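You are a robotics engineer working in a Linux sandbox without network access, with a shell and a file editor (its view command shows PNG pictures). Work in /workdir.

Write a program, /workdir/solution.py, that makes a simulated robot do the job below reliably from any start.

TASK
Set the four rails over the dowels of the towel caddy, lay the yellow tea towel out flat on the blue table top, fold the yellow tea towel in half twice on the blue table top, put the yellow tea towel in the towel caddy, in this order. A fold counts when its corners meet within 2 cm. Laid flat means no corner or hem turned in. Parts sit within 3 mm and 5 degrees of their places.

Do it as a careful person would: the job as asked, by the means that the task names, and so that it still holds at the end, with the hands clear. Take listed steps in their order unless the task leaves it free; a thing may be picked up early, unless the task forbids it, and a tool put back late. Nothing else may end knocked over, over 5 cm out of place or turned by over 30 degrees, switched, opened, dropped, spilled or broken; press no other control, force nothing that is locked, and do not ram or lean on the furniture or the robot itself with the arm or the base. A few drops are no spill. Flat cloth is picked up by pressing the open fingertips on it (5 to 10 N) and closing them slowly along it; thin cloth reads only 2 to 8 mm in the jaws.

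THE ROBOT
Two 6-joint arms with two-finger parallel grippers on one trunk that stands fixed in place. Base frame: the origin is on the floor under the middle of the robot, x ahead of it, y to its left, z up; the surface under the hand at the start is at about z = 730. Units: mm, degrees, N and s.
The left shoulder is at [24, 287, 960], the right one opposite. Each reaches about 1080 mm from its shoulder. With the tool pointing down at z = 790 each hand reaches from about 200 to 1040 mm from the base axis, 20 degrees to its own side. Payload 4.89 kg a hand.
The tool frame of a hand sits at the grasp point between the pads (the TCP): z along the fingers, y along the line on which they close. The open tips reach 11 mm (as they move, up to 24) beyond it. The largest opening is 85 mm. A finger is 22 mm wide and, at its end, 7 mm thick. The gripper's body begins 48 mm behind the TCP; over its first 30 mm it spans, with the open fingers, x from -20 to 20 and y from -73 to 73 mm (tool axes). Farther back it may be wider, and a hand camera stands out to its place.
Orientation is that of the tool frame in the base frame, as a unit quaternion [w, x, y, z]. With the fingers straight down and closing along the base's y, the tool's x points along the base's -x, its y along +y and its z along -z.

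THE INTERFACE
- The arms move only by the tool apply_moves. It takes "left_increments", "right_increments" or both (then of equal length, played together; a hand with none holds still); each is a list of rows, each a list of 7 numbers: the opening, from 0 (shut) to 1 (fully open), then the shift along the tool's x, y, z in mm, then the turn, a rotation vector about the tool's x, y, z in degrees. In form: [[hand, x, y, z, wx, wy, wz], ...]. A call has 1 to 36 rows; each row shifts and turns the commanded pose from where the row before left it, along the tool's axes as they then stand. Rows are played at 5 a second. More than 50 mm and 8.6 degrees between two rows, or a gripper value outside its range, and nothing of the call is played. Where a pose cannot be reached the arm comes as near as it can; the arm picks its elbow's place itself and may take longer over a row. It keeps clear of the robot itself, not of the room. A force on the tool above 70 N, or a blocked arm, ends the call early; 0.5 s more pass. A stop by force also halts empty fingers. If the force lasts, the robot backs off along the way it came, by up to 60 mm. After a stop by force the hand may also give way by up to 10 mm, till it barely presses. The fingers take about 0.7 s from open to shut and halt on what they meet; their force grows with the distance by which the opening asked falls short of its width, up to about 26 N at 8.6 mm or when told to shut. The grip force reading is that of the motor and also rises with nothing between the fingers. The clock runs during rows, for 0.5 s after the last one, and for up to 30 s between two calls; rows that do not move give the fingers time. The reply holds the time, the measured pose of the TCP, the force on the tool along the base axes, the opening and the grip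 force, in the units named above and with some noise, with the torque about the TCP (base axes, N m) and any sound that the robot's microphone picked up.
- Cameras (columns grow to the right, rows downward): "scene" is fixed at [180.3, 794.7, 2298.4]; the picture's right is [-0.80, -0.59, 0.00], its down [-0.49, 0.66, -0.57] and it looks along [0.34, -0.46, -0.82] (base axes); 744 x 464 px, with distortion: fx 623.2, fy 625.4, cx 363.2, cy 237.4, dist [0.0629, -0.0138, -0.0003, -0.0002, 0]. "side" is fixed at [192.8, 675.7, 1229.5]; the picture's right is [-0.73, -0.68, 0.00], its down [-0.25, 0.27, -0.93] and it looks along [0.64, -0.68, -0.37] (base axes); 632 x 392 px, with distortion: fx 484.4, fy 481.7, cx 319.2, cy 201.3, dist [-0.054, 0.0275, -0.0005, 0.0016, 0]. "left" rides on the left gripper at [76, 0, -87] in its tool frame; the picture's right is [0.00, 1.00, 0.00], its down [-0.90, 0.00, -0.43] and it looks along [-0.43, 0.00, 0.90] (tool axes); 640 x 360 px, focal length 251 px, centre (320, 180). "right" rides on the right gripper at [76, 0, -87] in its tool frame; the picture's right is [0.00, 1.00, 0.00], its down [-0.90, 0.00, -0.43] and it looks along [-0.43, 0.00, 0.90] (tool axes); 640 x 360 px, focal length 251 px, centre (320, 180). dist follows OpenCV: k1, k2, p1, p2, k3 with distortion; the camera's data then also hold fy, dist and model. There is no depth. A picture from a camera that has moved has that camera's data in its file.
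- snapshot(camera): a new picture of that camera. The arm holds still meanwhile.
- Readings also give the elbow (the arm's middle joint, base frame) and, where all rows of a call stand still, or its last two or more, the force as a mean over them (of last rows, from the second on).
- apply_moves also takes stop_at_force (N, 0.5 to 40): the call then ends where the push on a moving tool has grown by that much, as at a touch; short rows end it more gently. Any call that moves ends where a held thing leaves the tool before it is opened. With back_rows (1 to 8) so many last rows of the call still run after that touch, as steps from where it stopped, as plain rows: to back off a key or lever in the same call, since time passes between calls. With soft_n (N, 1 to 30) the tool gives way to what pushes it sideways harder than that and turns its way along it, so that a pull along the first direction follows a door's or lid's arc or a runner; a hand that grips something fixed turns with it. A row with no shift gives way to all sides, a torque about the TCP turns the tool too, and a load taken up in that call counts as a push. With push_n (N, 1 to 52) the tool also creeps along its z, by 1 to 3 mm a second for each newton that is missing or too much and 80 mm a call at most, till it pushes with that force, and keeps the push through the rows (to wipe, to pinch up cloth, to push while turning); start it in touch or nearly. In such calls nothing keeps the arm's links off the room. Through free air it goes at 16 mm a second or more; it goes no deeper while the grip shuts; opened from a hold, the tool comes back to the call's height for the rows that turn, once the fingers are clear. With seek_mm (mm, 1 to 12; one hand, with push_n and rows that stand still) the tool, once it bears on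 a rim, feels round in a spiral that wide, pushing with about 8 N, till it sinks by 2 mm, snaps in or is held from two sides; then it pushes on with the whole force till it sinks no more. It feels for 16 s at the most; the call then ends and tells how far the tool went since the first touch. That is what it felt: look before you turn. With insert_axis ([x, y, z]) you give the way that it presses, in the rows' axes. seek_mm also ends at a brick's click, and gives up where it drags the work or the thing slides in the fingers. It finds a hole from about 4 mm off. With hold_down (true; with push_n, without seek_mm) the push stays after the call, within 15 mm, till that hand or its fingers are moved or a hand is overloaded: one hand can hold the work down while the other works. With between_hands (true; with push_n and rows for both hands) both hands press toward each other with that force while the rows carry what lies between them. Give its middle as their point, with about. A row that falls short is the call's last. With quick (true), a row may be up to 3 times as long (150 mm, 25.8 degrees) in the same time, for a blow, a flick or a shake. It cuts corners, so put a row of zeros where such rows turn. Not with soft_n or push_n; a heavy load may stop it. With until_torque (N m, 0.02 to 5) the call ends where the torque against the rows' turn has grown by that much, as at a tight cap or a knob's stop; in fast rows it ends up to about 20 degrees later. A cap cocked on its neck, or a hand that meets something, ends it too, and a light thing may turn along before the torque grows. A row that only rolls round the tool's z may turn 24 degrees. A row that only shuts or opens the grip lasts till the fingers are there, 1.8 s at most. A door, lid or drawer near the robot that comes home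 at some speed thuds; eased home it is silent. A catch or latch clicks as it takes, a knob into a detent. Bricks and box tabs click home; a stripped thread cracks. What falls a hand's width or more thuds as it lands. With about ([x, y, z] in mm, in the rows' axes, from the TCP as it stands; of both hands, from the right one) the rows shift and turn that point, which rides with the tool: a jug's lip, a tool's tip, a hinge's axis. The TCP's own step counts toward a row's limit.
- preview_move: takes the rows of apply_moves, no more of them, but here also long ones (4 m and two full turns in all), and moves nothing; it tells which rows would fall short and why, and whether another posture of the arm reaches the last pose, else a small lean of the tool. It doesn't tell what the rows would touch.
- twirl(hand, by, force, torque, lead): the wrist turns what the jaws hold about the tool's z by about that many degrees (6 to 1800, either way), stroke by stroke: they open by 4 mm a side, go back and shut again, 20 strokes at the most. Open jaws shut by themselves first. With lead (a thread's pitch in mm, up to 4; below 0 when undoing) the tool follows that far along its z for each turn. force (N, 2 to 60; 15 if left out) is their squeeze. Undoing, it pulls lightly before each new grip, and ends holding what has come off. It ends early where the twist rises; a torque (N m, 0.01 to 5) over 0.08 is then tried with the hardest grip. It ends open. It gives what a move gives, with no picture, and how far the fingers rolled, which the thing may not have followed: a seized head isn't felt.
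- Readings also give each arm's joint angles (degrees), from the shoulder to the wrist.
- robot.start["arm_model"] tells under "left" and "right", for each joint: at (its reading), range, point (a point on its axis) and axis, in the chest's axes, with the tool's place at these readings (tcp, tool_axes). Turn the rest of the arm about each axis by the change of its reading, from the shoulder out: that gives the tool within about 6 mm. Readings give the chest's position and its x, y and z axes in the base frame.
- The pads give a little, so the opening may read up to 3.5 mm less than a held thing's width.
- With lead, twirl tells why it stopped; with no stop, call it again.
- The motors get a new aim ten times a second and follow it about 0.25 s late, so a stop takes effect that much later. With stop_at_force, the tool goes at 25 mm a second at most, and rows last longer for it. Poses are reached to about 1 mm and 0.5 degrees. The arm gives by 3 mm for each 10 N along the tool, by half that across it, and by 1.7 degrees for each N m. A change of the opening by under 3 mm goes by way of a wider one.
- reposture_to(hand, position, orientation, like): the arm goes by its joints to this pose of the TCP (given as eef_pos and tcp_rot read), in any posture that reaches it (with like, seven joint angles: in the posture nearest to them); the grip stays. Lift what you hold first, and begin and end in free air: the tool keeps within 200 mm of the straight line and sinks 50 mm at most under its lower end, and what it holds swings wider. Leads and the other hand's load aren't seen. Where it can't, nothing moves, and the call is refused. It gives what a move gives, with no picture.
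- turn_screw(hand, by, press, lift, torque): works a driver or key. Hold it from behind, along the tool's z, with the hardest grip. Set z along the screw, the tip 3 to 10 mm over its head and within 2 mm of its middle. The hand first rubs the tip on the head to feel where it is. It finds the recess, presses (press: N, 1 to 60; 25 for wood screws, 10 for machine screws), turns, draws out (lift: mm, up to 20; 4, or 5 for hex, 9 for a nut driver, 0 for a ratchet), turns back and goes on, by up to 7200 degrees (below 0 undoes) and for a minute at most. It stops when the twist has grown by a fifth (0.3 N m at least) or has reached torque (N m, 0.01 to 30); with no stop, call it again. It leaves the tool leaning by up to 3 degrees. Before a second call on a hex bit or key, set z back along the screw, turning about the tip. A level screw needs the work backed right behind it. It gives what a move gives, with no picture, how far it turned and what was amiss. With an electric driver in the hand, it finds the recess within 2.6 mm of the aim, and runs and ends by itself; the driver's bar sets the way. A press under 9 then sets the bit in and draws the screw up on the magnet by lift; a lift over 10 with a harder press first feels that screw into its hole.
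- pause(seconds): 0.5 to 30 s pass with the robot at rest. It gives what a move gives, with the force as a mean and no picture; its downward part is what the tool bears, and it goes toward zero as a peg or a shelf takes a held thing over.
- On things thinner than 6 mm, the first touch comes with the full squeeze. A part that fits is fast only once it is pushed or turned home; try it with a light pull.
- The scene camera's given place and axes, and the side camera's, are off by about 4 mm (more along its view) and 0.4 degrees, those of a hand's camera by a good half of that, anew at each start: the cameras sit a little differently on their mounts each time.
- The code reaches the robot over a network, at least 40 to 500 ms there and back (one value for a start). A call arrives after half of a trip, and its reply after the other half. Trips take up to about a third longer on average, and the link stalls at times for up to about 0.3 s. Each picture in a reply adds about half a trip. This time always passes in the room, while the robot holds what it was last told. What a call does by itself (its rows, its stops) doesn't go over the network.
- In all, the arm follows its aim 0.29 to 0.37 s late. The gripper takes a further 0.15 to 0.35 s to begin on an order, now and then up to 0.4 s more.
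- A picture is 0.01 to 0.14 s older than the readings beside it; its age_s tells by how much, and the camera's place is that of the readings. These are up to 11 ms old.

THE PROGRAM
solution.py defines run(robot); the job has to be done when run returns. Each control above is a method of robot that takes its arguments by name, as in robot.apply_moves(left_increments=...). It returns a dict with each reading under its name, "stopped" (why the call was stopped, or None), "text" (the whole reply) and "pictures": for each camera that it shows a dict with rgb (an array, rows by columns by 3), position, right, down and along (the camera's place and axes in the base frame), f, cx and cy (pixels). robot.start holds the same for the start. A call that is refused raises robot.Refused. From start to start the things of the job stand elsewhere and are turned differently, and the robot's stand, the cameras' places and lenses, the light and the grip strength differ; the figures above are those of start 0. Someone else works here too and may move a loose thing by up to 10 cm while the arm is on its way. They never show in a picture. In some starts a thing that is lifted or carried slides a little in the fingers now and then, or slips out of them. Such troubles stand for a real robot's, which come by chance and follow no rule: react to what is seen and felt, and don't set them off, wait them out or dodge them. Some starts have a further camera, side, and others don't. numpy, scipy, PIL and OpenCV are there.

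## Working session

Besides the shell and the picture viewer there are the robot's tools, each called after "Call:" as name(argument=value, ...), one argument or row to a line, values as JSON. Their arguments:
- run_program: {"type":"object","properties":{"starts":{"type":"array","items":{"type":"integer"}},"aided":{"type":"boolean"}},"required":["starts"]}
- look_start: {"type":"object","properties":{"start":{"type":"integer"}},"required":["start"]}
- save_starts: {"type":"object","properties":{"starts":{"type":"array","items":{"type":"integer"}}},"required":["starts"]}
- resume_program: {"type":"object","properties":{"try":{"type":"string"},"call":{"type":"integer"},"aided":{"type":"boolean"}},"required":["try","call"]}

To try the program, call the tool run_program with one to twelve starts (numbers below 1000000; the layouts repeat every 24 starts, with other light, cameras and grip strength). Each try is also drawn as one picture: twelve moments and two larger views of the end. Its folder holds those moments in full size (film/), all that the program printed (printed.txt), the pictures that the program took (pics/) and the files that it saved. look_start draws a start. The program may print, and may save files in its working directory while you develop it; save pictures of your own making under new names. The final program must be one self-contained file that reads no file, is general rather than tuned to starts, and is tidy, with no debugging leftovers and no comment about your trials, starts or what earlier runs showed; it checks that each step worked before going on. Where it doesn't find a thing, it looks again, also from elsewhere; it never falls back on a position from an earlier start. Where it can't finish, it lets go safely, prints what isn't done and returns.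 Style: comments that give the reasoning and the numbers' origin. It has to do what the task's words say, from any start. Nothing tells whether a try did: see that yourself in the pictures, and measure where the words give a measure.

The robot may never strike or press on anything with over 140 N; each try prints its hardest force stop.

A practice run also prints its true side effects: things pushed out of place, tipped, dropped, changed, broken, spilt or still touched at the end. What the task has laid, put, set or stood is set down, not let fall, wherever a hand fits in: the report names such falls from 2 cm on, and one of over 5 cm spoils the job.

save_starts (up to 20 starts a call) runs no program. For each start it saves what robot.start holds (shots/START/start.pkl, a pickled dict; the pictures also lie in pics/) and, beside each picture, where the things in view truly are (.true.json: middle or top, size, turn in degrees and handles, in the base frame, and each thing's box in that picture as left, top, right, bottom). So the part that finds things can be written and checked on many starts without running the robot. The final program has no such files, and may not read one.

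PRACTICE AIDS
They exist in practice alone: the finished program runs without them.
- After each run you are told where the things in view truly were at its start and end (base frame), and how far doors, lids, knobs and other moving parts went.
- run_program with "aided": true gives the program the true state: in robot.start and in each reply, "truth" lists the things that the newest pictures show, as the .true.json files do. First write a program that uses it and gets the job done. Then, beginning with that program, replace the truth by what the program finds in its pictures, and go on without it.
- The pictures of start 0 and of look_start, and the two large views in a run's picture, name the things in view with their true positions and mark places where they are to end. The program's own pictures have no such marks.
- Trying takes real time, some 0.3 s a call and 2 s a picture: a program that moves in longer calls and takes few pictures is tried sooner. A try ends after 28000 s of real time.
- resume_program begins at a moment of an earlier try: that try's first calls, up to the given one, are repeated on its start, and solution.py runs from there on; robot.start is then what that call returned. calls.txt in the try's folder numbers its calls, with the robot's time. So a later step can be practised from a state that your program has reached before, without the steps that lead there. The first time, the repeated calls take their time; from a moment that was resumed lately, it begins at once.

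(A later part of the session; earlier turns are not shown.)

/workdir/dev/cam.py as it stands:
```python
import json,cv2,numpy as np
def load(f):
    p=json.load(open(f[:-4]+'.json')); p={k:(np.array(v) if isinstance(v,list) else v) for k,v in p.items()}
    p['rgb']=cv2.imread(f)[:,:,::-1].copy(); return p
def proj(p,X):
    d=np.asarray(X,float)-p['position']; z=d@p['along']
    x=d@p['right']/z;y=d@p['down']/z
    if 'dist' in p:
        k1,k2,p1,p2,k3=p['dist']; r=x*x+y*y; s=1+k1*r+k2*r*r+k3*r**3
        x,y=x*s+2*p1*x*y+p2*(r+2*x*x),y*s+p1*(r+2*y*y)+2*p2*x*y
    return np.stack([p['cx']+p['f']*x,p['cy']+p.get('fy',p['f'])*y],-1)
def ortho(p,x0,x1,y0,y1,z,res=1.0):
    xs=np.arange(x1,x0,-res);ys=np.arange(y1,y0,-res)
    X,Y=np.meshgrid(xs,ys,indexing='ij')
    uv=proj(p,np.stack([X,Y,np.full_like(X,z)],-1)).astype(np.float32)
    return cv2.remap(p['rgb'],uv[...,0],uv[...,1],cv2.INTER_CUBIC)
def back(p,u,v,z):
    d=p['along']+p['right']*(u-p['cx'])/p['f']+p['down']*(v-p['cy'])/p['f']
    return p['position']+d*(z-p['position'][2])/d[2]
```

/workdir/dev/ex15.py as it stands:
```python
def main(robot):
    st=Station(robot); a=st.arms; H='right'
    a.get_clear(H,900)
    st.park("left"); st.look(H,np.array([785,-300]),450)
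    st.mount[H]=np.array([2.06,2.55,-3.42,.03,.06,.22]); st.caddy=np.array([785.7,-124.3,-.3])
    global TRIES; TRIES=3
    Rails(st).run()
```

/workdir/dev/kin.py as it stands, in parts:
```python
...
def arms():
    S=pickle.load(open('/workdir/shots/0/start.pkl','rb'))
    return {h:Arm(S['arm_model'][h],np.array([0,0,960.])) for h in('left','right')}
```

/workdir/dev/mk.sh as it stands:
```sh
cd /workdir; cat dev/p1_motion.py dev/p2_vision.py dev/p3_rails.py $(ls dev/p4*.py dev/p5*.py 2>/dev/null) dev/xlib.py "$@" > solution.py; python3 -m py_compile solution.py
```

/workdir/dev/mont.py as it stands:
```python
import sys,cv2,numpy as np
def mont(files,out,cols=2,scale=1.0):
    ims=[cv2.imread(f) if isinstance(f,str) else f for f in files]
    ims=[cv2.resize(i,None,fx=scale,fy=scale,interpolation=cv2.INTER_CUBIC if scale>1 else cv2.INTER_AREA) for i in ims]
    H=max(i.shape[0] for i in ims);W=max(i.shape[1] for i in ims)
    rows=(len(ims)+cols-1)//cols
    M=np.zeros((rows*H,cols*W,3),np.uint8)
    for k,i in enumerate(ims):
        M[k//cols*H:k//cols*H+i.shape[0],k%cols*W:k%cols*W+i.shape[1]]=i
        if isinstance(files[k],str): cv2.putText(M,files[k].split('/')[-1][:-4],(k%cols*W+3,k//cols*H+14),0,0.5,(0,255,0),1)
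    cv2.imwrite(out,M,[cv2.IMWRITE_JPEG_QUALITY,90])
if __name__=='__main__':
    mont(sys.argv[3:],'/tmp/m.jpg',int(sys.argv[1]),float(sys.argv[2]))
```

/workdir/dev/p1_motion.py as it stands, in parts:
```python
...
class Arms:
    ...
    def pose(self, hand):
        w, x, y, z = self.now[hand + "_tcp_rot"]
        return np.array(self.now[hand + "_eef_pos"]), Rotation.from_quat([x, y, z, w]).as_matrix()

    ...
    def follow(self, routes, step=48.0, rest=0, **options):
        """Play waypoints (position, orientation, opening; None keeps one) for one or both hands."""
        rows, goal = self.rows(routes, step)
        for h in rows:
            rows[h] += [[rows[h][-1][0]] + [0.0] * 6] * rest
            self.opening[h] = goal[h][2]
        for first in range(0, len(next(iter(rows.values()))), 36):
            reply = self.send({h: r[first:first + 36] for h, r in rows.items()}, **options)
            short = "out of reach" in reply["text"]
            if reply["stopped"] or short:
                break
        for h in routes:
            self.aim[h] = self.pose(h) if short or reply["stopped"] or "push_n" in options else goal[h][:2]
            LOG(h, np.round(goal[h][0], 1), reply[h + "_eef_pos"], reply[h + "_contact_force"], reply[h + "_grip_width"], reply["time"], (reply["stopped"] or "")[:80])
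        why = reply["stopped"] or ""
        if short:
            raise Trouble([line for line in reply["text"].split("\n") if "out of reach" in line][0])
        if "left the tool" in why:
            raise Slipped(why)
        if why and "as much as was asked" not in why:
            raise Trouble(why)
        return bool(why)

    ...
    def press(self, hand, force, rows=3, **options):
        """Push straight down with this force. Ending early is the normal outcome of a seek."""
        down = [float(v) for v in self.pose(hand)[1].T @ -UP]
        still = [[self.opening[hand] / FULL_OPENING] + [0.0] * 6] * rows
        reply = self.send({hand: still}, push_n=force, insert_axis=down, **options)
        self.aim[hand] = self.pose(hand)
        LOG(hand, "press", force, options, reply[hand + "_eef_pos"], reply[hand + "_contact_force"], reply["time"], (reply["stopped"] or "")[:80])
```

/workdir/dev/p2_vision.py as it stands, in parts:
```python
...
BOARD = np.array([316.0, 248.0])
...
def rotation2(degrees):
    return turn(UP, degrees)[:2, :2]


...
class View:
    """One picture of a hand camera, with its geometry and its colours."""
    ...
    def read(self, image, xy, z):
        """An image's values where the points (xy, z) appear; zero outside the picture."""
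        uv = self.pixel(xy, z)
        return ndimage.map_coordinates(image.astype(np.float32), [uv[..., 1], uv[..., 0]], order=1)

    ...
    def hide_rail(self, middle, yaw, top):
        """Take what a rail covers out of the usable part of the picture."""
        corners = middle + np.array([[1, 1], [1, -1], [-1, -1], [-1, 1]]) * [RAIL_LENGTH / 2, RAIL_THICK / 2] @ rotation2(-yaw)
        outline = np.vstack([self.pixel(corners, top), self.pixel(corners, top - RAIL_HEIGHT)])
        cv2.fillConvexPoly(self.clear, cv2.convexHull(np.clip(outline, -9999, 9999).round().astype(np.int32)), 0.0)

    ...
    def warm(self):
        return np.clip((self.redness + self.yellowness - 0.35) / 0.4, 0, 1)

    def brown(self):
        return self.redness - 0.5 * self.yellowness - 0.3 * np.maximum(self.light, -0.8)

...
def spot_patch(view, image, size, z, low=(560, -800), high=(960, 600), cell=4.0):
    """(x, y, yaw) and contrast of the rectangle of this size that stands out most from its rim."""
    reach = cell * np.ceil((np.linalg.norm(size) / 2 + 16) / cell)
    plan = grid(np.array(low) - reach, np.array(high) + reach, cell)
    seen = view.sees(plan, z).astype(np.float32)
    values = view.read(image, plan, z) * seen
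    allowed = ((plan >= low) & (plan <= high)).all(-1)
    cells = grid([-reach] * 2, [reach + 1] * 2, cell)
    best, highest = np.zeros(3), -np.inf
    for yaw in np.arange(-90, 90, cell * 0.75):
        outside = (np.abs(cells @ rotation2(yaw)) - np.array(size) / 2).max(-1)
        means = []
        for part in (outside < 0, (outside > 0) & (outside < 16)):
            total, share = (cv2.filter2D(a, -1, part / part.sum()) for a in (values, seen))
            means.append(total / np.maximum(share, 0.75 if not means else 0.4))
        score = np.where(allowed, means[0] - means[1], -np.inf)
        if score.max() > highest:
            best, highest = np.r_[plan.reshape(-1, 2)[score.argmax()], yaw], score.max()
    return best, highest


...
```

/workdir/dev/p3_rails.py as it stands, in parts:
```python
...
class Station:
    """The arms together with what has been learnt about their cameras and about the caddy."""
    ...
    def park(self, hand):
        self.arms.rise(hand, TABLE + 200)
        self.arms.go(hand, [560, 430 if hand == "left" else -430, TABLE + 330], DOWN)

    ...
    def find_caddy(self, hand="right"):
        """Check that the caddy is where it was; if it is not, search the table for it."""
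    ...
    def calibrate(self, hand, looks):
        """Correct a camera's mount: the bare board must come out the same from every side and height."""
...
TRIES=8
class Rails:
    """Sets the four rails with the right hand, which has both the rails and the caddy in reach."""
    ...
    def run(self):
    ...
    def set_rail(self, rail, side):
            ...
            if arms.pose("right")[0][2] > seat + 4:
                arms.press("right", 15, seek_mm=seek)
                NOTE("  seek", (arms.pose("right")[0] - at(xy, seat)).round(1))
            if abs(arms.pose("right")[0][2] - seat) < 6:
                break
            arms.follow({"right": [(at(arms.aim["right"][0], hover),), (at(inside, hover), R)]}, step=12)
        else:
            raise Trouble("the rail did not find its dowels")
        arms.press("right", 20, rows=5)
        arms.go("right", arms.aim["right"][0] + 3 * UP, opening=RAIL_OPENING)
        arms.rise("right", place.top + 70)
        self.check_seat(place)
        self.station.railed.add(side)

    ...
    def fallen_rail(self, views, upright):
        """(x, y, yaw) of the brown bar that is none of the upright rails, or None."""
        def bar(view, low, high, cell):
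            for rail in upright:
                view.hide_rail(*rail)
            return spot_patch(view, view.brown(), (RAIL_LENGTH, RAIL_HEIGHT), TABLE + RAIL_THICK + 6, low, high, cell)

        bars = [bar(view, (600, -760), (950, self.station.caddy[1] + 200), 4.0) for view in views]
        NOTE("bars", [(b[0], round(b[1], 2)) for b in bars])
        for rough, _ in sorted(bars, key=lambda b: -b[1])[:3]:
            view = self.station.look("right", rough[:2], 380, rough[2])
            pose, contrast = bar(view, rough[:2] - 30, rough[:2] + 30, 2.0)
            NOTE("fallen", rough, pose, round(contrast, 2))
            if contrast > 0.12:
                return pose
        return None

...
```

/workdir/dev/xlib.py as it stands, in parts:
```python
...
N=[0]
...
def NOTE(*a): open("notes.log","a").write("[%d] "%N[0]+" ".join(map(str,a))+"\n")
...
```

```bash
cd /workdir && python3 - <<'E'
s=open('dev/p2_vision.py').read()
s=s.replace('''        return self.redness - 0.5 * self.yellowness - 0.3 * np.maximum(self.light, -0.8)''','''        not_board = np.clip((0.58 - self.yellowness - 0.2 * self.light) / 0.15, 0, 1)
        return np.clip((self.redness - 0.15) / 0.17, 0, 1) * not_board''')
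a=s.index('        outside = (np.abs(cells @ rotation2(yaw)) - np.array(size) / 2)'); b=s.index('        if score.max() > highest:\n            best, highest = np.r_[plan.reshape(-1, 2)[score.argmax()], yaw], score.max()\n    return best, highest')
s=s[:a]+'''        local = cells @ rotation2(yaw)
        outside = (np.abs(local) - np.array(size) / 2).max(-1)
        rim = (outside > 0) & (outside < 16)
        # Each half of the rim counts by itself, or the border of a large patch would pass too.
        rims = np.maximum(mean(rim & (local[..., 1] > 0), 0.4), mean(rim & (local[..., 1] < 0), 0.4))
        score = np.where(allowed, mean(outside < 0, 0.75) - rims, -np.inf)
'''+s[b:]
s=s.replace('''    best, highest = np.zeros(3), -np.inf
''','''
    def mean(part, least_seen):
        total, share = (cv2.filter2D(a, -1, part / part.sum()) for a in (values, seen))
        return total / np.maximum(share, least_seen)

    best, highest = np.zeros(3), -np.inf
''')
open('dev/p2_vision.py','w').write(s)
s=open('dev/p3_rails.py').read()
s=s.replace('if contrast > 0.12','if contrast > 0.35').replace('NOTE("bars", [(b[0], round(b[1], 2)) for b in bars])','NOTE("bars", *[np.r_[b[0], round(b[1], 2)] for b in bars])')
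open('dev/p3_rails.py','w').write(s)
s=open('dev/p1_motion.py').read()
s=s.replace('reply[h + "_grip_width"], reply["time"], (reply["stopped"] or "")[:80])\n        why','reply[h + "_grip_width"], reply[h + "_grip_force"], reply["time"], N[0], (reply["stopped"] or "")[:70])\n        why')
open('dev/p1_motion.py','w').write(s)
E
cat > /tmp/t4.py <<'E'
import sys,json,glob,time,warnings; sys.path.insert(0,'dev'); warnings.simplefilter('ignore')
from cam import load
from mont import mont
for f in ('p1_motion','p2_vision','p3_rails'): exec(open(f'dev/{f}.py').read())
np.set_printoptions(precision=2,suppress=True,linewidth=170)
fs=sorted(glob.glob('runs/019_start0/pics/*right.png'))[-24:]
m=np.array([2.06,2.55,-3.42,.03,.06,.22]); tc=View(load(fs[0])).table_colour; ims=[]
for f in fs[3:10]:
    v=View(load(f),m,tc)
    for r in [((779,-322),-6),((769,-376),-2),((830,-499),-11)]: v.hide_rail(np.array(r[0]),r[1],770)
    t=time.time(); print(spot_patch(v,v.brown(),(220,40),752,(600,-760),(950,80)),spot_patch(View(load(f),m,tc),v.warm(),BOARD,742),round(time.time()-t,1))
    ims.append((v.brown()*255*(0.4+0.6*v.clear))[...,None].repeat(3,2).astype(np.uint8))
v=View(load(sorted(glob.glob('runs/017_start11/pics/*right.png'))[2]));ims.append((v.brown()*255*(0.4+0.6*v.clear))[...,None].repeat(3,2).astype(np.uint8))
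mont(ims,'/tmp/m.jpg',4,0.6)
E
python3 /tmp/t4.py
```

```text
(array([ 920., -108.,   87.]), np.float32(0.62586445)) (array([ 828., -104.,  -90.]), np.float32(0.8625805)) 3.4
(array([ 860., -736.,  -87.]), np.float32(0.39217448)) (array([ 784., -128.,    0.]), np.float32(0.95265573)) 3.5
(array([ 916., -136.,  -87.]), np.float32(0.5215474)) (array([ 792., -124.,    0.]), np.float32(0.95787245)) 3.6
(array([ 736., -252.,    0.]), np.float32(0.24490829)) (array([ 724., -236.,  -90.]), np.float32(0.50141346)) 3.4
(array([ 904., -100.,   87.]), np.float32(0.598187)) (array([ 784., -124.,    0.]), np.float32(0.9786548)) 3.2
(array([ 916., -136.,  -90.]), np.float32(0.45824134)) (array([ 788., -124.,    0.]), np.float32(0.9221177)) 2.8
(array([ 896., -120.,  -90.]), np.float32(0.44668105)) (array([ 788., -124.,    0.]), np.float32(0.9738422)) 2.9
```

View /tmp/m.jpg

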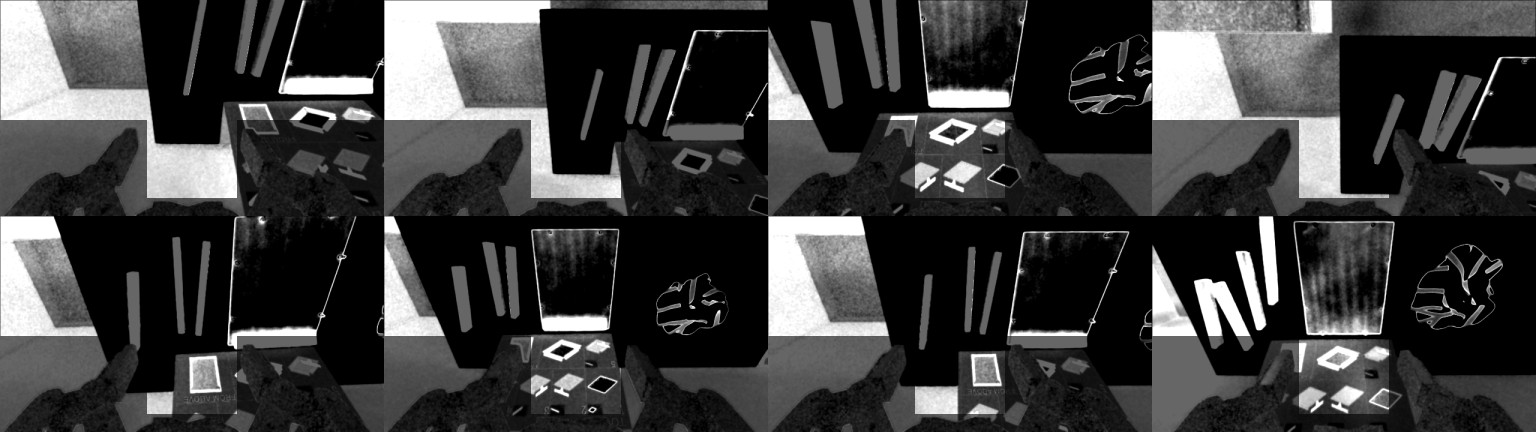

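```bash
cd /workdir && sh dev/mk.sh dev/ex15.py; cat > dev/n.sh <<'E'
cd /workdir; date; n=$(ls -d runs/* | tail -1 | cut -c1-8)
for d in ${n}_*; do echo "== $d"; grep -v -E "${1:-^$}" $d/notes.log | cut -c1-${3:-170} | tail -${2:-40}; [ -f $d/trace.log ] && tail -7 $d/trace.log | grep File | cut -c1-80; done
E
```

```text
(no output)
```

Call:
resume_program(
  try="runs/017_start0",
  call=30,
)

```text
start 0: the program ran to its end; ended at 226 s after 74 calls; force stops 0; side effects: none; picture: runs/020_start0/film.png
truly, at the start (base frame, mm): caddy rail middle [716.0, -274.0, 750.0], turned -1.0 degrees; caddy rail middle [779.0, -322.0, 750.0], turned -6.0 degrees; caddy rail middle [769.0, -376.0, 750.0], turned -2.0 degrees; caddy rail middle [830.0, -499.0, 750.0], turned -11.0 degrees; yellow tea towel middle [858.0, 268.0, 754.0], its own corners [[905.0, 352.0, 733.0], [953.0, 243.0, 733.0], [889.0, 237.0, 793.0], [831.0, 342.0, 754.0]], 21% lying open; blue table top top [860.0, 10.0, 730.0], turned -90.0 degrees; towel caddy top [785.0, -125.0, 742.0], turned -90.0 degrees; towel caddy middle [785.0, -125.0, 743.0], turned -90.0 degrees
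truly, at the end (base frame, mm): caddy rail middle [924.0, -127.0, 760.0], turned 90.0 degrees; caddy rail middle [779.0, -322.0, 750.0], turned -6.0 degrees; caddy rail middle [769.0, -376.0, 750.0], turned -2.0 degrees; caddy rail middle [830.0, -499.0, 750.0], turned -11.0 degrees; yellow tea towel middle [858.0, 268.0, 754.0], its own corners [[905.0, 352.0, 733.0], [953.0, 243.0, 733.0], [889.0, 237.0, 793.0], [831.0, 342.0, 754.0]], 21% lying open; blue table top top [860.0, 10.0, 730.0], turned -90.0 degrees; towel caddy top [785.0, -125.0, 742.0], turned -90.0 degrees; caddy leaflet middle [1049.0, -196.0, 870.0], turned -89.0 degrees; towel caddy middle [785.0, -125.0, 743.0], turned -90.0 degrees
rails: stopped in row 1 (right hand): the held thing left the tool; the commanded pose is now the 70
CRASH Trouble('only 0 of the four rails are set') 74
```

```bash
cd /workdir && sh dev/n.sh "spot|fit"; d=$(ls -d runs/* | tail -1); grep -v "force on the tool c" $d/moves.log | grep -B2 stopped | cut -c1-200
```

```text
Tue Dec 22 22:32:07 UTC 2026
== runs/020_start0
[16] bars [ 916.   -136.    -90.      0.44] [ 900.  -120.   -90.     0.5] [ 920.   -108.     87.      0.63] [ 860.   -736.    -87.      0.41] [ 916.         -136.        
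[18] fallen [ 920. -108.   87.] [ 914.  -116.    85.5] 0.57
[22] lying [ 913.8 -116.5  766.2] 43.7
[37] bars [ 776.   -128.     -6.      0.41] [ 780.         -132.           -9.            0.43000001] [ 792.         -128.           -9.            0.41999999] [ 776.    
[39] fallen [ 780. -132.   -9.] [ 774.  -128.    -7.5] 0.39
[43] lying [ 816.7 -134.5  766.4] 39.7
[49] handover 16.1 [-2.1  1.1 -0.2] [0.5       0.7862915 0.6862915] [0.1        0.32081528 0.67918472]
[60] standing 4 views 1
[68] slide -0.0
  File "solution.py", line 795, in main
  File "solution.py", line 535, in run
right [ 890.7 -124.8  831. ] [891.8, -126.1, 832.6] [-0.3, 0.9, -0.9] 16.0 26.5 216.7 67 
right [ 935.7 -123.6  803. ] [937.2, -124.8, 804.3] [0.6, -1.6, -0.6] 0.2 21.1 219.3 69 
right [ 935.7 -123.6  803. ] [937.1, -124.7, 804.6] [-0.5, -0.5, -0.4] 0.2 21.2 220.5 70 stopped in row 1 (right hand): the held thing left the tool; the comma
```

```bash
cd /workdir && tail -14 runs/020_start0/moves.log | cut -c1-120; ls runs/020_start0/film;  python3 dev/mont.py 3 0.85 $(ls runs/020_start0/pics/*.png | tail -2) $(ls runs/020_start0/film/* | tail -6 | head -3)  $(ls runs/020_start0/film/* | tail -1)
```

```text
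left [731.9 -78.7 930. ] [732.4, -81.3, 931.5] [0.1, -0.2, 0.5] 27.9 0.1 192.4 57 
left [ 560.  430. 1060.] [561.0, 430.0, 1058.4] [-0.6, 0.0, -0.4] 27.9 0.1 196.0 58 
right [ 761.7 -124.3 1143. ] [762.1, -124.5, 1143.2] [0.2, 0.0, -0.8] 85.1 0.0 198.5 59 
right [788.7 -78.1 953. ] [789.3, -78.3, 954.5] [-0.6, -0.3, -0.5] 85.1 0.0 203.8 61 
right [775.3 -77.5 814. ] [775.9, -76.8, 812.7] [0.2, 0.2, -0.4] 28.5 0.2 207.2 63 
right [775.3 -77.5 781.8] [776.7, -78.5, 782.9] [-0.5, -1.0, -1.2] 28.5 0.0 210.0 65 
right [775.3 -77.5 781.8] [776.7, -78.7, 783.0] [0.5, -0.2, 0.6] 16.0 25.9 211.9 66 
right [ 890.7 -124.8  831. ] [891.8, -126.1, 832.6] [-0.3, 0.9, -0.9] 16.0 26.5 216.7 67 
right [ 935.7 -123.6  803. ] [937.2, -124.8, 804.3] [0.6, -1.6, -0.6] 0.2 21.1 219.3 69 
right [ 935.7 -123.6  803. ] [937.1, -124.7, 804.6] [-0.5, -0.5, -0.4] 0.2 21.2 220.5 70 stopped in row 1 (right hand): 
right [ 937.1 -124.7  804.6] [937.2, -124.9, 804.4] [0.1, -0.6, -0.4] 24.8 0.0 222.2 71 
right [ 937.1 -124.7  890. ] [936.6, -124.7, 891.4] [0.0, -0.1, -0.4] 24.8 0.1 223.7 72 
left [ 560.  430. 1060.] [561.7, 429.8, 1058.7] [-0.3, -0.4, -0.4] 27.9 0.1 224.9 73 
left [ 560.  430. 1060.] [561.7, 429.8, 1058.7] [0.1, -0.5, 0.6] 27.9 0.0 226.1 74 
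00_59s.png
01_70s.png
02_79s.png
03_99s.png
04_112s.png
05_127s.png
06_136s.png
07_151s.png
08_170s.png
09_191s.png
10_204s.png
11_226s.png
```

View /tmp/m.jpg

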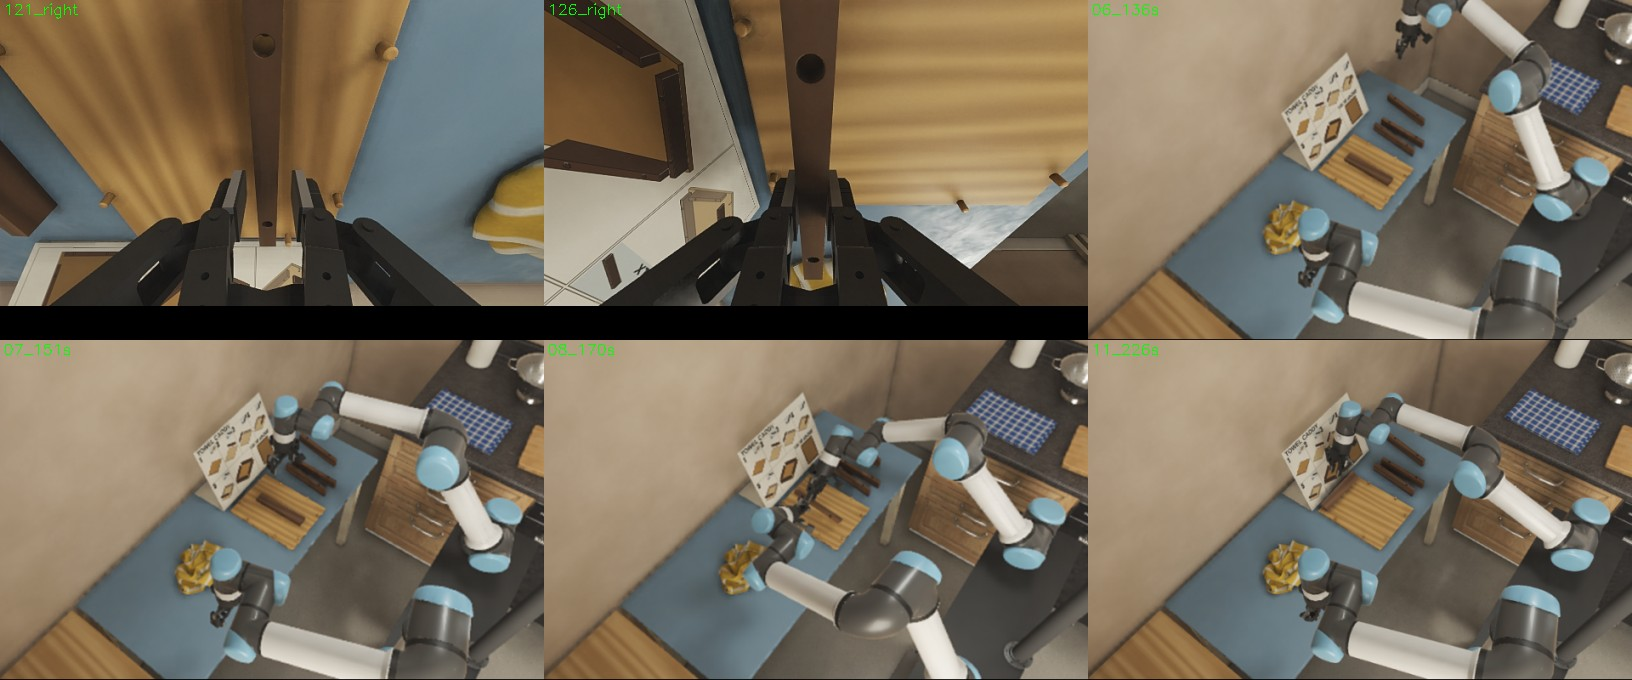

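```bash
cd /workdir && cat > dev/ex16.py <<'E'
def main(robot):
    st=Station(robot); a=st.arms; H='right'
    st.park('left'); st.find_caddy()
    st.calibrate(H,[((0,0),450,0),((0,0),370,-90),((-70,0),230,0),((0,0),370,90),((0,0),420,160),((0,-150),400,0)])
    global TRIES; TRIES=8
    Rails(st).run(); print("DONE")
E
sed -i 's/if contrast > 0.35/if contrast > 0.25/' dev/p3_rails.py; sh dev/mk.sh dev/ex16.py
```

```text
(no output)
```

Call:
run_program(
  starts=[24,3,5,14,6,8,9,11],
)

```text
start 24: the program ran to its end; ended at 180 s after 116 calls; force stops 0; side effects: none; picture: runs/021_start24/film.png
truly, at the start (base frame, mm): caddy rail middle [716.0, -274.0, 750.0], turned -1.0 degrees; caddy rail middle [779.0, -322.0, 750.0], turned -6.0 degrees; caddy rail middle [769.0, -376.0, 750.0], turned -2.0 degrees; caddy rail middle [830.0, -499.0, 750.0], turned -11.0 degrees; yellow tea towel middle [858.0, 268.0, 754.0], its own corners [[905.0, 352.0, 733.0], [953.0, 243.0, 733.0], [889.0, 237.0, 793.0], [831.0, 342.0, 754.0]], 21% lying open; blue table top top [860.0, 10.0, 730.0], turned -90.0 degrees; towel caddy top [785.0, -125.0, 742.0], turned -90.0 degrees; towel caddy middle [785.0, -125.0, 743.0], turned -90.0 degrees
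truly, at the end (base frame, mm): caddy rail middle [935.0, -126.0, 762.0], turned 90.0 degrees; caddy rail middle [636.0, -125.0, 762.0], turned 90.0 degrees; caddy rail middle [786.0, -10.0, 762.0], turned 0.0 degrees; caddy rail middle [785.0, -241.0, 762.0], turned 0.0 degrees; yellow tea towel middle [858.0, 268.0, 754.0], its own corners [[905.0, 352.0, 733.0], [953.0, 243.0, 733.0], [889.0, 237.0, 793.0], [831.0, 342.0, 754.0]], 21% lying open; blue table top top [860.0, 10.0, 730.0], turned -90.0 degrees; towel caddy top [785.0, -125.0, 742.0], turned -90.0 degrees; towel caddy middle [785.0, -125.0, 743.0], turned -90.0 degrees; caddy leaflet middle [1049.0, -196.0, 870.0], turned -89.0 degrees
rails: stopped in row 11 (right hand): the held thing left the tool; the commanded pose is now th 45
DONE

start 3: the program ran to its end; ended at 166 s after 105 calls; force stops 0; side effects: none; picture: runs/021_start3/film.png
truly, at the start (base frame, mm): caddy rail middle [764.0, -191.0, 750.0], turned 4.0 degrees; caddy rail middle [722.0, -240.0, 750.0], turned 4.0 degrees; caddy rail middle [755.0, -308.0, 750.0], turned 2.0 degrees; caddy rail middle [826.0, -392.0, 750.0], turned 24.0 degrees; yellow tea towel middle [740.0, 403.0, 752.0], its own corners [[803.0, 478.0, 731.0], [820.0, 350.0, 732.0], [771.0, 357.0, 791.0], [727.0, 498.0, 736.0]], 21% lying open; blue table top top [860.0, 110.0, 730.0], turned -90.0 degrees; towel caddy top [785.0, -25.0, 742.0], turned -90.0 degrees; towel caddy middle [785.0, -25.0, 743.0], turned -90.0 degrees
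truly, at the end (base frame, mm): caddy rail middle [934.0, -25.0, 762.0], turned 90.0 degrees; caddy rail middle [634.0, -26.0, 762.0], turned 90.0 degrees; caddy rail middle [784.0, 91.0, 762.0], turned 0.0 degrees; caddy rail middle [784.0, -140.0, 762.0], turned 0.0 degrees; yellow tea towel middle [740.0, 403.0, 752.0], its own corners [[803.0, 478.0, 731.0], [820.0, 350.0, 732.0], [771.0, 357.0, 791.0], [727.0, 498.0, 736.0]], 21% lying open; blue table top top [860.0, 110.0, 730.0], turned -90.0 degrees; towel caddy top [784.0, -25.0, 742.0], turned -90.0 degrees; towel caddy middle [784.0, -25.0, 743.0], turned -90.0 degrees; caddy leaflet middle [1044.0, -80.0, 870.0], turned -90.0 degrees
DONE

start 5: the program ran to its end; ended at 228 s after 113 calls; force stops 0; side effects: none; picture: runs/021_start5/film.png
truly, at the start (base frame, mm): caddy rail middle [771.0, -194.0, 750.0], turned -3.0 degrees; caddy rail middle [822.0, -276.0, 750.0], turned -8.0 degrees; caddy rail middle [709.0, -325.0, 750.0], turned -179.0 degrees; caddy rail middle [843.0, -412.0, 750.0], turned 25.0 degrees; yellow tea towel middle [841.0, 341.0, 753.0], its own corners [[927.0, 387.0, 731.0], [903.0, 262.0, 731.0], [837.0, 311.0, 803.0], [865.0, 443.0, 742.0]], 22% lying open; blue table top top [860.0, 110.0, 730.0], turned -90.0 degrees; towel caddy top [785.0, -25.0, 742.0], turned -90.0 degrees; towel caddy middle [785.0, -25.0, 743.0], turned -90.0 degrees
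truly, at the end (base frame, mm): caddy rail middle [928.0, -21.0, 762.0], turned 89.0 degrees; caddy rail middle [628.0, -14.0, 762.0], turned 89.0 degrees; caddy rail middle [780.0, 99.0, 762.0], turned 179.0 degrees; caddy rail middle [775.0, -133.0, 762.0], turned -1.0 degrees; yellow tea towel middle [841.0, 341.0, 753.0], its own corners [[927.0, 387.0, 731.0], [903.0, 262.0, 731.0], [837.0, 311.0, 803.0], [865.0, 443.0, 742.0]], 22% lying open; blue table top top [860.0, 110.0, 730.0], turned -90.0 degrees; towel caddy top [777.0, -17.0, 742.0], turned -91.0 degrees; towel caddy middle [777.0, -17.0, 743.0], turned -91.0 degrees; caddy leaflet middle [1044.0, -80.0, 870.0], turned -90.0 degrees
DONE

start 14: the program ran to its end; ended at 178 s after 116 calls; force stops 0; side effects: none; picture: runs/021_start14/film.png
truly, at the start (base frame, mm): caddy rail middle [783.0, -230.0, 750.0], turned -3.0 degrees; caddy rail middle [821.0, -294.0, 750.0], turned 0.0 degrees; caddy rail middle [733.0, -340.0, 750.0], turned 2.0 degrees; caddy rail middle [899.0, -432.0, 750.0], turned 0.0 degrees; yellow tea towel middle [842.0, 313.0, 755.0], its own corners [[890.0, 410.0, 731.0], [937.0, 268.0, 734.0], [863.0, 299.0, 782.0], [744.0, 413.0, 731.0]], 22% lying open; blue table top top [860.0, 60.0, 730.0], turned -90.0 degrees; towel caddy top [785.0, -75.0, 742.0], turned -90.0 degrees; towel caddy middle [785.0, -75.0, 743.0], turned -90.0 degrees
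truly, at the end (base frame, mm): caddy rail middle [934.0, -76.0, 762.0], turned 90.0 degrees; caddy rail middle [633.0, -76.0, 762.0], turned 90.0 degrees; caddy rail middle [783.0, 40.0, 762.0], turned 0.0 degrees; caddy rail middle [783.0, -191.0, 762.0], turned 0.0 degrees; yellow tea towel middle [842.0, 313.0, 755.0], its own corners [[890.0, 410.0, 731.0], [937.0, 268.0, 734.0], [863.0, 299.0, 782.0], [744.0, 413.0, 731.0]], 22% lying open; blue table top top [860.0, 60.0, 730.0], turned -90.0 degrees; towel caddy top [783.0, -76.0, 742.0], turned -90.0 degrees; towel caddy middle [783.0, -76.0, 743.0], turned -90.0 degrees; caddy leaflet middle [1049.0, -117.0, 870.0], turned -89.0 degrees
DONE

start 6: the program ran to its end; ended at 156 s after 100 calls; force stops 0; side effects: none; picture: runs/021_start6/film.png
truly, at the start (base frame, mm): caddy rail middle [724.0, -284.0, 750.0], turned 1.0 degrees; caddy rail middle [775.0, -337.0, 750.0], turned -6.0 degrees; caddy rail middle [831.0, -519.0, 750.0], turned -16.0 degrees; caddy rail middle [728.0, -422.0, 750.0], turned -179.0 degrees; yellow tea towel middle [826.0, 244.0, 753.0], its own corners [[912.0, 294.0, 731.0], [894.0, 168.0, 732.0], [830.0, 199.0, 795.0], [841.0, 345.0, 747.0]], 22% lying open; blue table top top [860.0, 10.0, 730.0], turned -90.0 degrees; towel caddy top [785.0, -125.0, 742.0], turned -90.0 degrees
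truly, at the end (base frame, mm): caddy rail middle [934.0, -125.0, 762.0], turned 90.0 degrees; caddy rail middle [634.0, -126.0, 762.0], turned 90.0 degrees; caddy rail middle [784.0, -242.0, 762.0], turned 0.0 degrees; caddy rail middle [784.0, -10.0, 762.0], turned 180.0 degrees; yellow tea towel middle [826.0, 244.0, 753.0], its own corners [[912.0, 294.0, 731.0], [894.0, 168.0, 732.0], [830.0, 199.0, 795.0], [841.0, 345.0, 747.0]], 22% lying open; blue table top top [860.0, 10.0, 730.0], turned -90.0 degrees; towel caddy top [784.0, -125.0, 742.0], turned -90.0 degrees; towel caddy middle [784.0, -125.0, 743.0], turned -90.0 degrees; caddy leaflet middle [1044.0, -180.0, 870.0], turned -90.0 degrees
DONE

start 8: the program ran to its end; ended at 222 s after 112 calls; force stops 0; side effects: none; picture: runs/021_start8/film.png
truly, at the start (base frame, mm): caddy rail middle [827.0, -186.0, 750.0], turned 1.0 degrees; caddy rail middle [795.0, -247.0, 750.0], turned -4.0 degrees; caddy rail middle [730.0, -318.0, 750.0], turned 1.0 degrees; caddy rail middle [789.0, -458.0, 750.0], turned -15.0 degrees; yellow tea towel middle [732.0, 377.0, 753.0], its own corners [[800.0, 449.0, 731.0], [814.0, 323.0, 732.0], [761.0, 324.0, 798.0], [709.0, 472.0, 732.0]], 21% lying open; blue table top top [860.0, 110.0, 730.0], turned -90.0 degrees; towel caddy top [785.0, -25.0, 742.0], turned -90.0 degrees; towel caddy middle [785.0, -25.0, 743.0], turned -90.0 degrees
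truly, at the end (base frame, mm): caddy rail middle [936.0, -26.0, 762.0], turned 90.0 degrees; caddy rail middle [635.0, -24.0, 762.0], turned 90.0 degrees; caddy rail middle [786.0, 91.0, 762.0], turned 0.0 degrees; caddy rail middle [785.0, -142.0, 762.0], turned 0.0 degrees; yellow tea towel middle [732.0, 377.0, 753.0], its own corners [[800.0, 449.0, 731.0], [814.0, 323.0, 732.0], [761.0, 324.0, 798.0], [709.0, 472.0, 732.0]], 21% lying open; blue table top top [860.0, 110.0, 730.0], turned -90.0 degrees; towel caddy top [785.0, -25.0, 742.0], turned -90.0 degrees; towel caddy middle [785.0, -25.0, 743.0], turned -90.0 degrees; caddy leaflet middle [1048.0, -140.0, 870.0], turned -91.0 degrees
DONE

start 9: the program ran to its end; ended at 221 s after 110 calls; force stops 0; side effects: none; picture: runs/021_start9/film.png
truly, at the start (base frame, mm): caddy rail middle [724.0, -273.0, 750.0], turned 0.0 degrees; caddy rail middle [777.0, -321.0, 750.0], turned -1.0 degrees; caddy rail middle [722.0, -541.0, 750.0], turned 4.0 degrees; caddy rail middle [719.0, -453.0, 750.0], turned -3.0 degrees; yellow tea towel middle [803.0, 351.0, 754.0], its own corners [[843.0, 431.0, 760.0], [879.0, 282.0, 731.0], [827.0, 300.0, 798.0], [780.0, 453.0, 731.0]], 21% lying open; blue table top top [860.0, 10.0, 730.0], turned -90.0 degrees; towel caddy top [785.0, -125.0, 742.0], turned -90.0 degrees; towel caddy middle [785.0, -125.0, 743.0], turned -90.0 degrees
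truly, at the end (base frame, mm): caddy rail middle [935.0, -125.0, 762.0], turned 90.0 degrees; caddy rail middle [635.0, -123.0, 762.0], turned 90.0 degrees; caddy rail middle [784.0, -241.0, 762.0], turned 0.0 degrees; caddy rail middle [785.0, -9.0, 762.0], turned 0.0 degrees; yellow tea towel middle [803.0, 351.0, 754.0], its own corners [[843.0, 431.0, 760.0], [879.0, 282.0, 731.0], [827.0, 300.0, 798.0], [780.0, 453.0, 731.0]], 21% lying open; blue table top top [860.0, 10.0, 730.0], turned -90.0 degrees; towel caddy top [785.0, -125.0, 742.0], turned -90.0 degrees; towel caddy middle [785.0, -125.0, 743.0], turned -90.0 degrees; caddy leaflet middle [1044.0, -180.0, 870.0], turned -90.0 degrees
DONE

start 11: the program ran to its end; ended at 207 s after 113 calls; force stops 0; side effects: none; picture: runs/021_start11/film.png
truly, at the start (base frame, mm): caddy rail middle [723.0, -421.0, 750.0], turned -7.0 degrees; caddy rail middle [873.0, -634.0, 750.0], turned 171.0 degrees; caddy rail middle [803.0, -486.0, 750.0], turned -1.0 degrees; caddy rail middle [881.0, -564.0, 750.0], turned 8.0 degrees; yellow tea towel middle [815.0, 99.0, 753.0], its own corners [[890.0, 170.0, 731.0], [897.0, 36.0, 732.0], [846.0, 59.0, 768.0], [785.0, 203.0, 731.0]], 25% lying open; blue table top top [860.0, -90.0, 730.0], turned -90.0 degrees; towel caddy top [785.0, -225.0, 742.0], turned -90.0 degrees; tea towel middle [350.0, -968.0, 915.0], its own corners [[192.0, -843.0, 913.0], [193.0, -848.0, 915.0], [200.0, -847.0, 916.0], [205.0, -847.0, 918.0]], 26% lying open
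truly, at the end (base frame, mm): caddy rail middle [935.0, -225.0, 762.0], turned 90.0 degrees; caddy rail middle [785.0, -340.0, 762.0], turned 180.0 degrees; caddy rail middle [635.0, -224.0, 762.0], turned 90.0 degrees; caddy rail middle [785.0, -109.0, 762.0], turned 0.0 degrees; yellow tea towel middle [815.0, 99.0, 753.0], its own corners [[890.0, 170.0, 731.0], [897.0, 36.0, 732.0], [846.0, 59.0, 768.0], [785.0, 203.0, 731.0]], 25% lying open; blue table top top [860.0, -90.0, 730.0], turned -90.0 degrees; towel caddy top [785.0, -225.0, 742.0], turned -90.0 degrees; towel caddy middle [785.0, -225.0, 743.0], turned -90.0 degrees; caddy leaflet middle [1050.0, -267.0, 870.0], turned -89.0 degrees
DONE
```

```bash
cd /workdir && sh dev/n.sh "spot|fit|slide|standing|bars" 22 100
```

```text
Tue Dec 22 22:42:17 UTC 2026
== runs/021_start11
[16] CAL right [ 784.54 -224.61   -0.04] [-2.02 -1.39 -3.51  0.02  0.14  0.12] [494 751 412 739] 1.0
[34] side 0 tilt 0 off [ 0.  -0.1] contact [-0.1 -0.   0.1]
[39]   seat [-1.   0.5] -0.1
[59] side 2 tilt 0 off [-0.  0.] contact [0.1 0.3 0.1]
[64]   seat [0.2 0.1] 0.6
[85] side 1 tilt 0 off [ 0.5 -0. ] contact [ 0.7 -0.3  0.7]
[90]   seat [ 0.2 -0.8] 0.1
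[108] side 3 tilt 0 off [ 0.4 -0. ] contact [0.6 0.2 0. ]
[113]   seat [0.4 0.6] -0.5
== runs/021_start14
[16] CAL right [784.41 -75.36  -0.03] [ 0.93  4.57  2.74 -0.01  0.17  0.15] [471 748 412 732] 1.0
[35] side 0 tilt 25 off [0.  0.6] contact [ 1.2 -1.2  0.1]
[40]   seat [-0.1 -1. ] -0.5
[60] side 2 tilt 0 off [0.  2.4] contact [-1.  -0.1  0. ]
[65]   seat [-1.2 -0.7] 0.3
[84] side 1 tilt 0 off [ 1.1 -0. ] contact [-0.8 -0.3 -0.1]
[89]   seat [-1.6 -1. ] 0.3
[111] side 3 tilt 0 off [ 1.1 -0. ] contact [-0.7  0.1  0.4]
[116]   seat [-1.4  0.1] -0.2
== runs/021_start24
[16] CAL right [ 785.63 -125.25   -0.14] [-2.04  1.17  3.38  0.2  -0.02 -0.  ] [482 745 411 734] 1.0
[29] side 0 tilt 15 off [-0.  -0.9] contact [-0.6  0.4  0.3]
[34]   seat [-0.8 -0. ] -0.4
[66] side 2 tilt 0 off [0.  0.3] contact [-0.4  0.4 -0.2]
[71]   seat [-0.  -0.1] 0.1
[87] side 1 tilt 0 off [-0.7  0. ] contact [ 0.8 -0.4  0. ]
[92]   seat [ 1.1 -1.3] 0.3
[111] side 3 tilt 0 off [-1.9  0. ] contact [-0.2  0.5  0.1]
[116]   seat [0.6 0.9] -0.2
== runs/021_start3
[16] CAL right [784.87 -24.85  -0.1 ] [-0.25  1.38  1.23  0.18  0.07  0.03] [500 746 309 739] 1.0
[32] side 0 tilt 30 off [0.  1.4] contact [-0.4  0.3  0.1]
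[37]   seat [-1.5  0.1] -0.7
[51] side 2 tilt 0 off [0.  0.7] contact [0.1 0.6 0.1]
[56]   seat [-0.2 -0.3] 0.4
[76] side 1 tilt 0 off [ 0.2 -0. ] contact [ 0.1 -0.5 13. ]
[77]   seek [-0.1 -0.7 -1.8]
[82]   seat [-1.1 -0.8] 0.3
[100] side 3 tilt 0 off [ 0.8 -0. ] contact [ 0.7  0.  -0.3]
[105]   seat [-0.1  1.1] 0.1
== runs/021_start5
[18] CAL right [785.52 -25.39  -0.02] [-1.25 -0.31  3.9  -0.05 -0.18  0.09] [499 743 309 734] 1.0
[38] side 0 tilt 30 off [-0.   0.4] contact [-0.2  0.  -0.1]
[43]   seat [-0.1 -0.9] -0.3
[62] side 2 tilt 0 off [0.  1.2] contact [ 0.4 -0.8 -0.2]
[67]   seat [ 1.  -0.8] 0.3
[87] side 1 tilt 0 off [ 1.2 -0. ] contact [ 0.5 -0.1 12.4]
[88]   seek [-1.3  4.7 -5. ]
[93]   seat [-1.9  4.4] -1.1
[107] side 3 tilt 0 off [ 2.4 -0.1] contact [-0.5  0.9 12.8]
[108]   seek [-1.1  3.7 -4.5]
[113]   seat [-2.2  4.1] -0.2
== runs/021_start6
[18] CAL right [ 784.53 -125.6    -0.04] [-0.53  2.51 -4.56 -0.02 -0.13 -0.01] [487 752 412 737] 1.0
[34] side 0 tilt 15 off [-0.  -1.3] contact [-0.   0.2  1.2]
[39]   seat [-1.5  0.4] -0.1
[53] side 2 tilt 0 off [0.  0.2] contact [ 0.9 -0.4  0. ]
[58]   seat [ 0.4 -0.4] 0.2
[74] side 1 tilt 0 off [1. 0.] contact [-0.4 -0.3  0.1]
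[79]   seat [-0.5 -0.8] 0.2
[95] side 3 tilt 0 off [0. 0.] contact [ 0.2 -0.4 -0.1]
[100]   seat [-0.1 -0.2] -0.4
== runs/021_start8
[16] CAL right [784.78 -25.24  -0.14] [ 2.53  3.37 -0.82  0.17 -0.42  0.17] [499 749 412 742] 1.0
[33] side 0 tilt 30 off [-0.  -0.1] contact [0.  0.5 0.2]
[38]   seat [-1.2  0.8] -0.6
[57] side 2 tilt 0 off [-0.  -0.2] contact [-0.2  1.3 13.4]
[58]   seek [-0.3  1.2 -2.9]
[63]   seat [-0.9  1.4] -0.0
[86] side 1 tilt 0 off [ 0.5 -0. ] contact [ 0.5 -0.2 -0.2]
[91]   seat [ 0.2 -0. ] -0.1
[107] side 3 tilt 0 off [ 2.5 -0. ] contact [ 0.7 -0.5 -0.2]
[112]   seat [0.2 0.2] -0.5
== runs/021_start9
[16] CAL right [ 784.81 -124.95   -0.13] [ 3.79 -0.53  4.88 -0.06  0.08  0.28] [474 744 411 723] 1.0
[32] side 0 tilt 15 off [0.  1.4] contact [0.7 0.1 0.2]
[37]   seat [-0.9  0.2] -0.3
[55] side 2 tilt 0 off [-0.  -0.9] contact [ 0.6  0.1 11.9]
[56]   seek [ 0.5  0.  -0.9]
[61]   seat [ 0.6 -0. ] 0.8
[78] side 1 tilt 0 off [ 1. -0.] contact [ 0.4 -0.1 12.5]
[79]   seek [ 0.3 -0.1 -1.3]
[84]   seat [ 0.2 -0.3] 0.0
[105] side 3 tilt 0 off [-1.5  0. ] contact [0.7 0.2 0.1]
[110]   seat [0.2 0.9] -0.3
```

```bash
cd /workdir; python3 - <<'E'
s=open('dev/p3_rails.py').read()
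s=s.replace('''        arms.press("right", 20, rows=5)
''','''        arms.press("right", 20, rows=5)
        place = place._replace(middle=arms.pose("right")[0][:2] + offset)      # a seek may drag the caddy along
''')
open('dev/p3_rails.py','w').write(s)
E
cat dev/ex7.py | head -60; echo ------; cat dev/ex10.py; grep -h -E "PINCH" runs/01[0-3]_start0/printed.txt | cut -c1-100
```

```text
def run(robot):
    a=Arms(Count(robot)); y0=-1
    a.opening={h:25 for h in HANDS}
    a.follow({h:[(a.aim[h][0]+[-10,0,100],)] for h in HANDS})
    a.follow({'right':[([560,y0-330,1000],DOWN)],'left':[([620,y0+300,1000],DOWN,85)]})
    C=tw(a,'left')
    r=(C[0]+C[3])[:2]/2; l=(C[1]+C[2])[:2]/2
    v=unit(l-r); u=np.array([v[1],-v[0]])
    P=l-u*80-v*12; Q=r-u*80+v*25; R=facing(heading(u))
    pinch(a,{'left':(P,R)},w=45,lift=25); tw(a,'left')
    a.follow({'left':[(at(P+(Q-P)*f,z),) for f,z in((0.2,880),(0.5,940),(0.8,850),(1,767))]},step=25)
    tw(a,'left'); snap(a,'side')
    a.go('left',opening=25)
    a.follow({'left':[(at(Q-v*35,764),),(at(Q-v*35,850),)]},step=15)
    a.go('left',[600,y0+200,900],DOWN,85); C=tw(a,'left')
    a.go('left',[560,y0+500,1000],DOWN,85)
    P=r-u*80+v*14
    pinch(a,{'right':(P,R)},w=50,lift=25); tw(a,'right')
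    a.follow({'right':[(at(P+v*120,980),),(at(P+v*150,1070),)]},step=25); tw(a,'side')
    R=facing(-90)
    a.go('right',[880,-125,1070],a.lean('right',[880,-125,1070],R),step=25); tw(a,'side')
    a.go('right',[880,-125,995],step=25); tw(a,'side')
    a.go('right',[690,-125,782],R,step=20); tw(a,'side')
    a.go('right',opening=25); a.go('right',[680,-125,782]);a.go('right',[680,-125,900],DOWN); tw(a,'right')
------
def run(robot):
    a=Arms(Count(robot)); y0=-1
    a.opening={h:25 for h in HANDS}
    a.follow({h:[(a.aim[h][0]+[-10,0,100],)] for h in HANDS})
    a.follow({'right':[([560,y0-330,1000],DOWN)],'left':[([620,y0+300,1000],DOWN,85)]})
    a.go('left',[700,650-40,800],DOWN,0); a.go('left',[700,610,735],step=6,stop_at_force=4,rest=0); a.go('left',push_n=7,rest=4); print('table',a.pose('left')[0]); a.go('left',[700,610,830])
    for k,(bite,w,f) in enumerate(((45,55,7),(45,55,7),(60,70,7),(55,42,7),(75,62,7),(38,46,7))):
        C=tw(a,'scene')
        r=(C[0]+C[3])[:2]/2; l=(C[1]+C[2])[:2]/2
        v=unit(l-r); u=np.array([v[1],-v[0]]); yaw=heading(u)
        E=l-u*85
        if k%2: E,v=r-u*85,-v
        try: P=hem_pinch(a,'left',E,v,bite,w,0,f,yaw=yaw,lift=110)
        except Slipped: print('SLIP'); a.go('left',a.aim['left'][0]+[0,0,80]); continue
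        tw(a,'left')
        a.go('left',at(P+v*10,765)); a.go('left',opening=25)
        a.follow({'left':[(at(P+v*65,760),),(at(P+v*65,830),)]},step=15); snap(a,'left')
PINCH [2.3]
PINCH [3.5]
PINCH (24, 30, 2.5, 7) [736.1 530.9 756.2] 3.2 2.7
PINCH (24, 30, 4, 7) [726.  571.8 755.8] 3.3 2.8
PINCH (45, 55, 0, 7) [735.1 522.  756. ] 4.9 4.9
PINCH (45, 55, 0, 7) [764.3 134.3 756.1] 6.0 5.5
PINCH (60, 70, 0, 7) [731.5 513.5 756.2] 8.5 8.0
PINCH (55, 42, 0, 7) [755.2 178.9 756.8] 6.5 2.2
PINCH (75, 62, 0, 7) [724.2 522.6 756.5] 3.3 3.3
PINCH (38, 46, 0, 7) [755.5 171.6 756. ] 4.3 3.8
PINCH (46, 55, 0, 7) [735.6 520.2 755.9] 4.0 3.4
PINCH (52, 62, 0, 7) [751.8 304.7 757.2] 8.0 8.0
```

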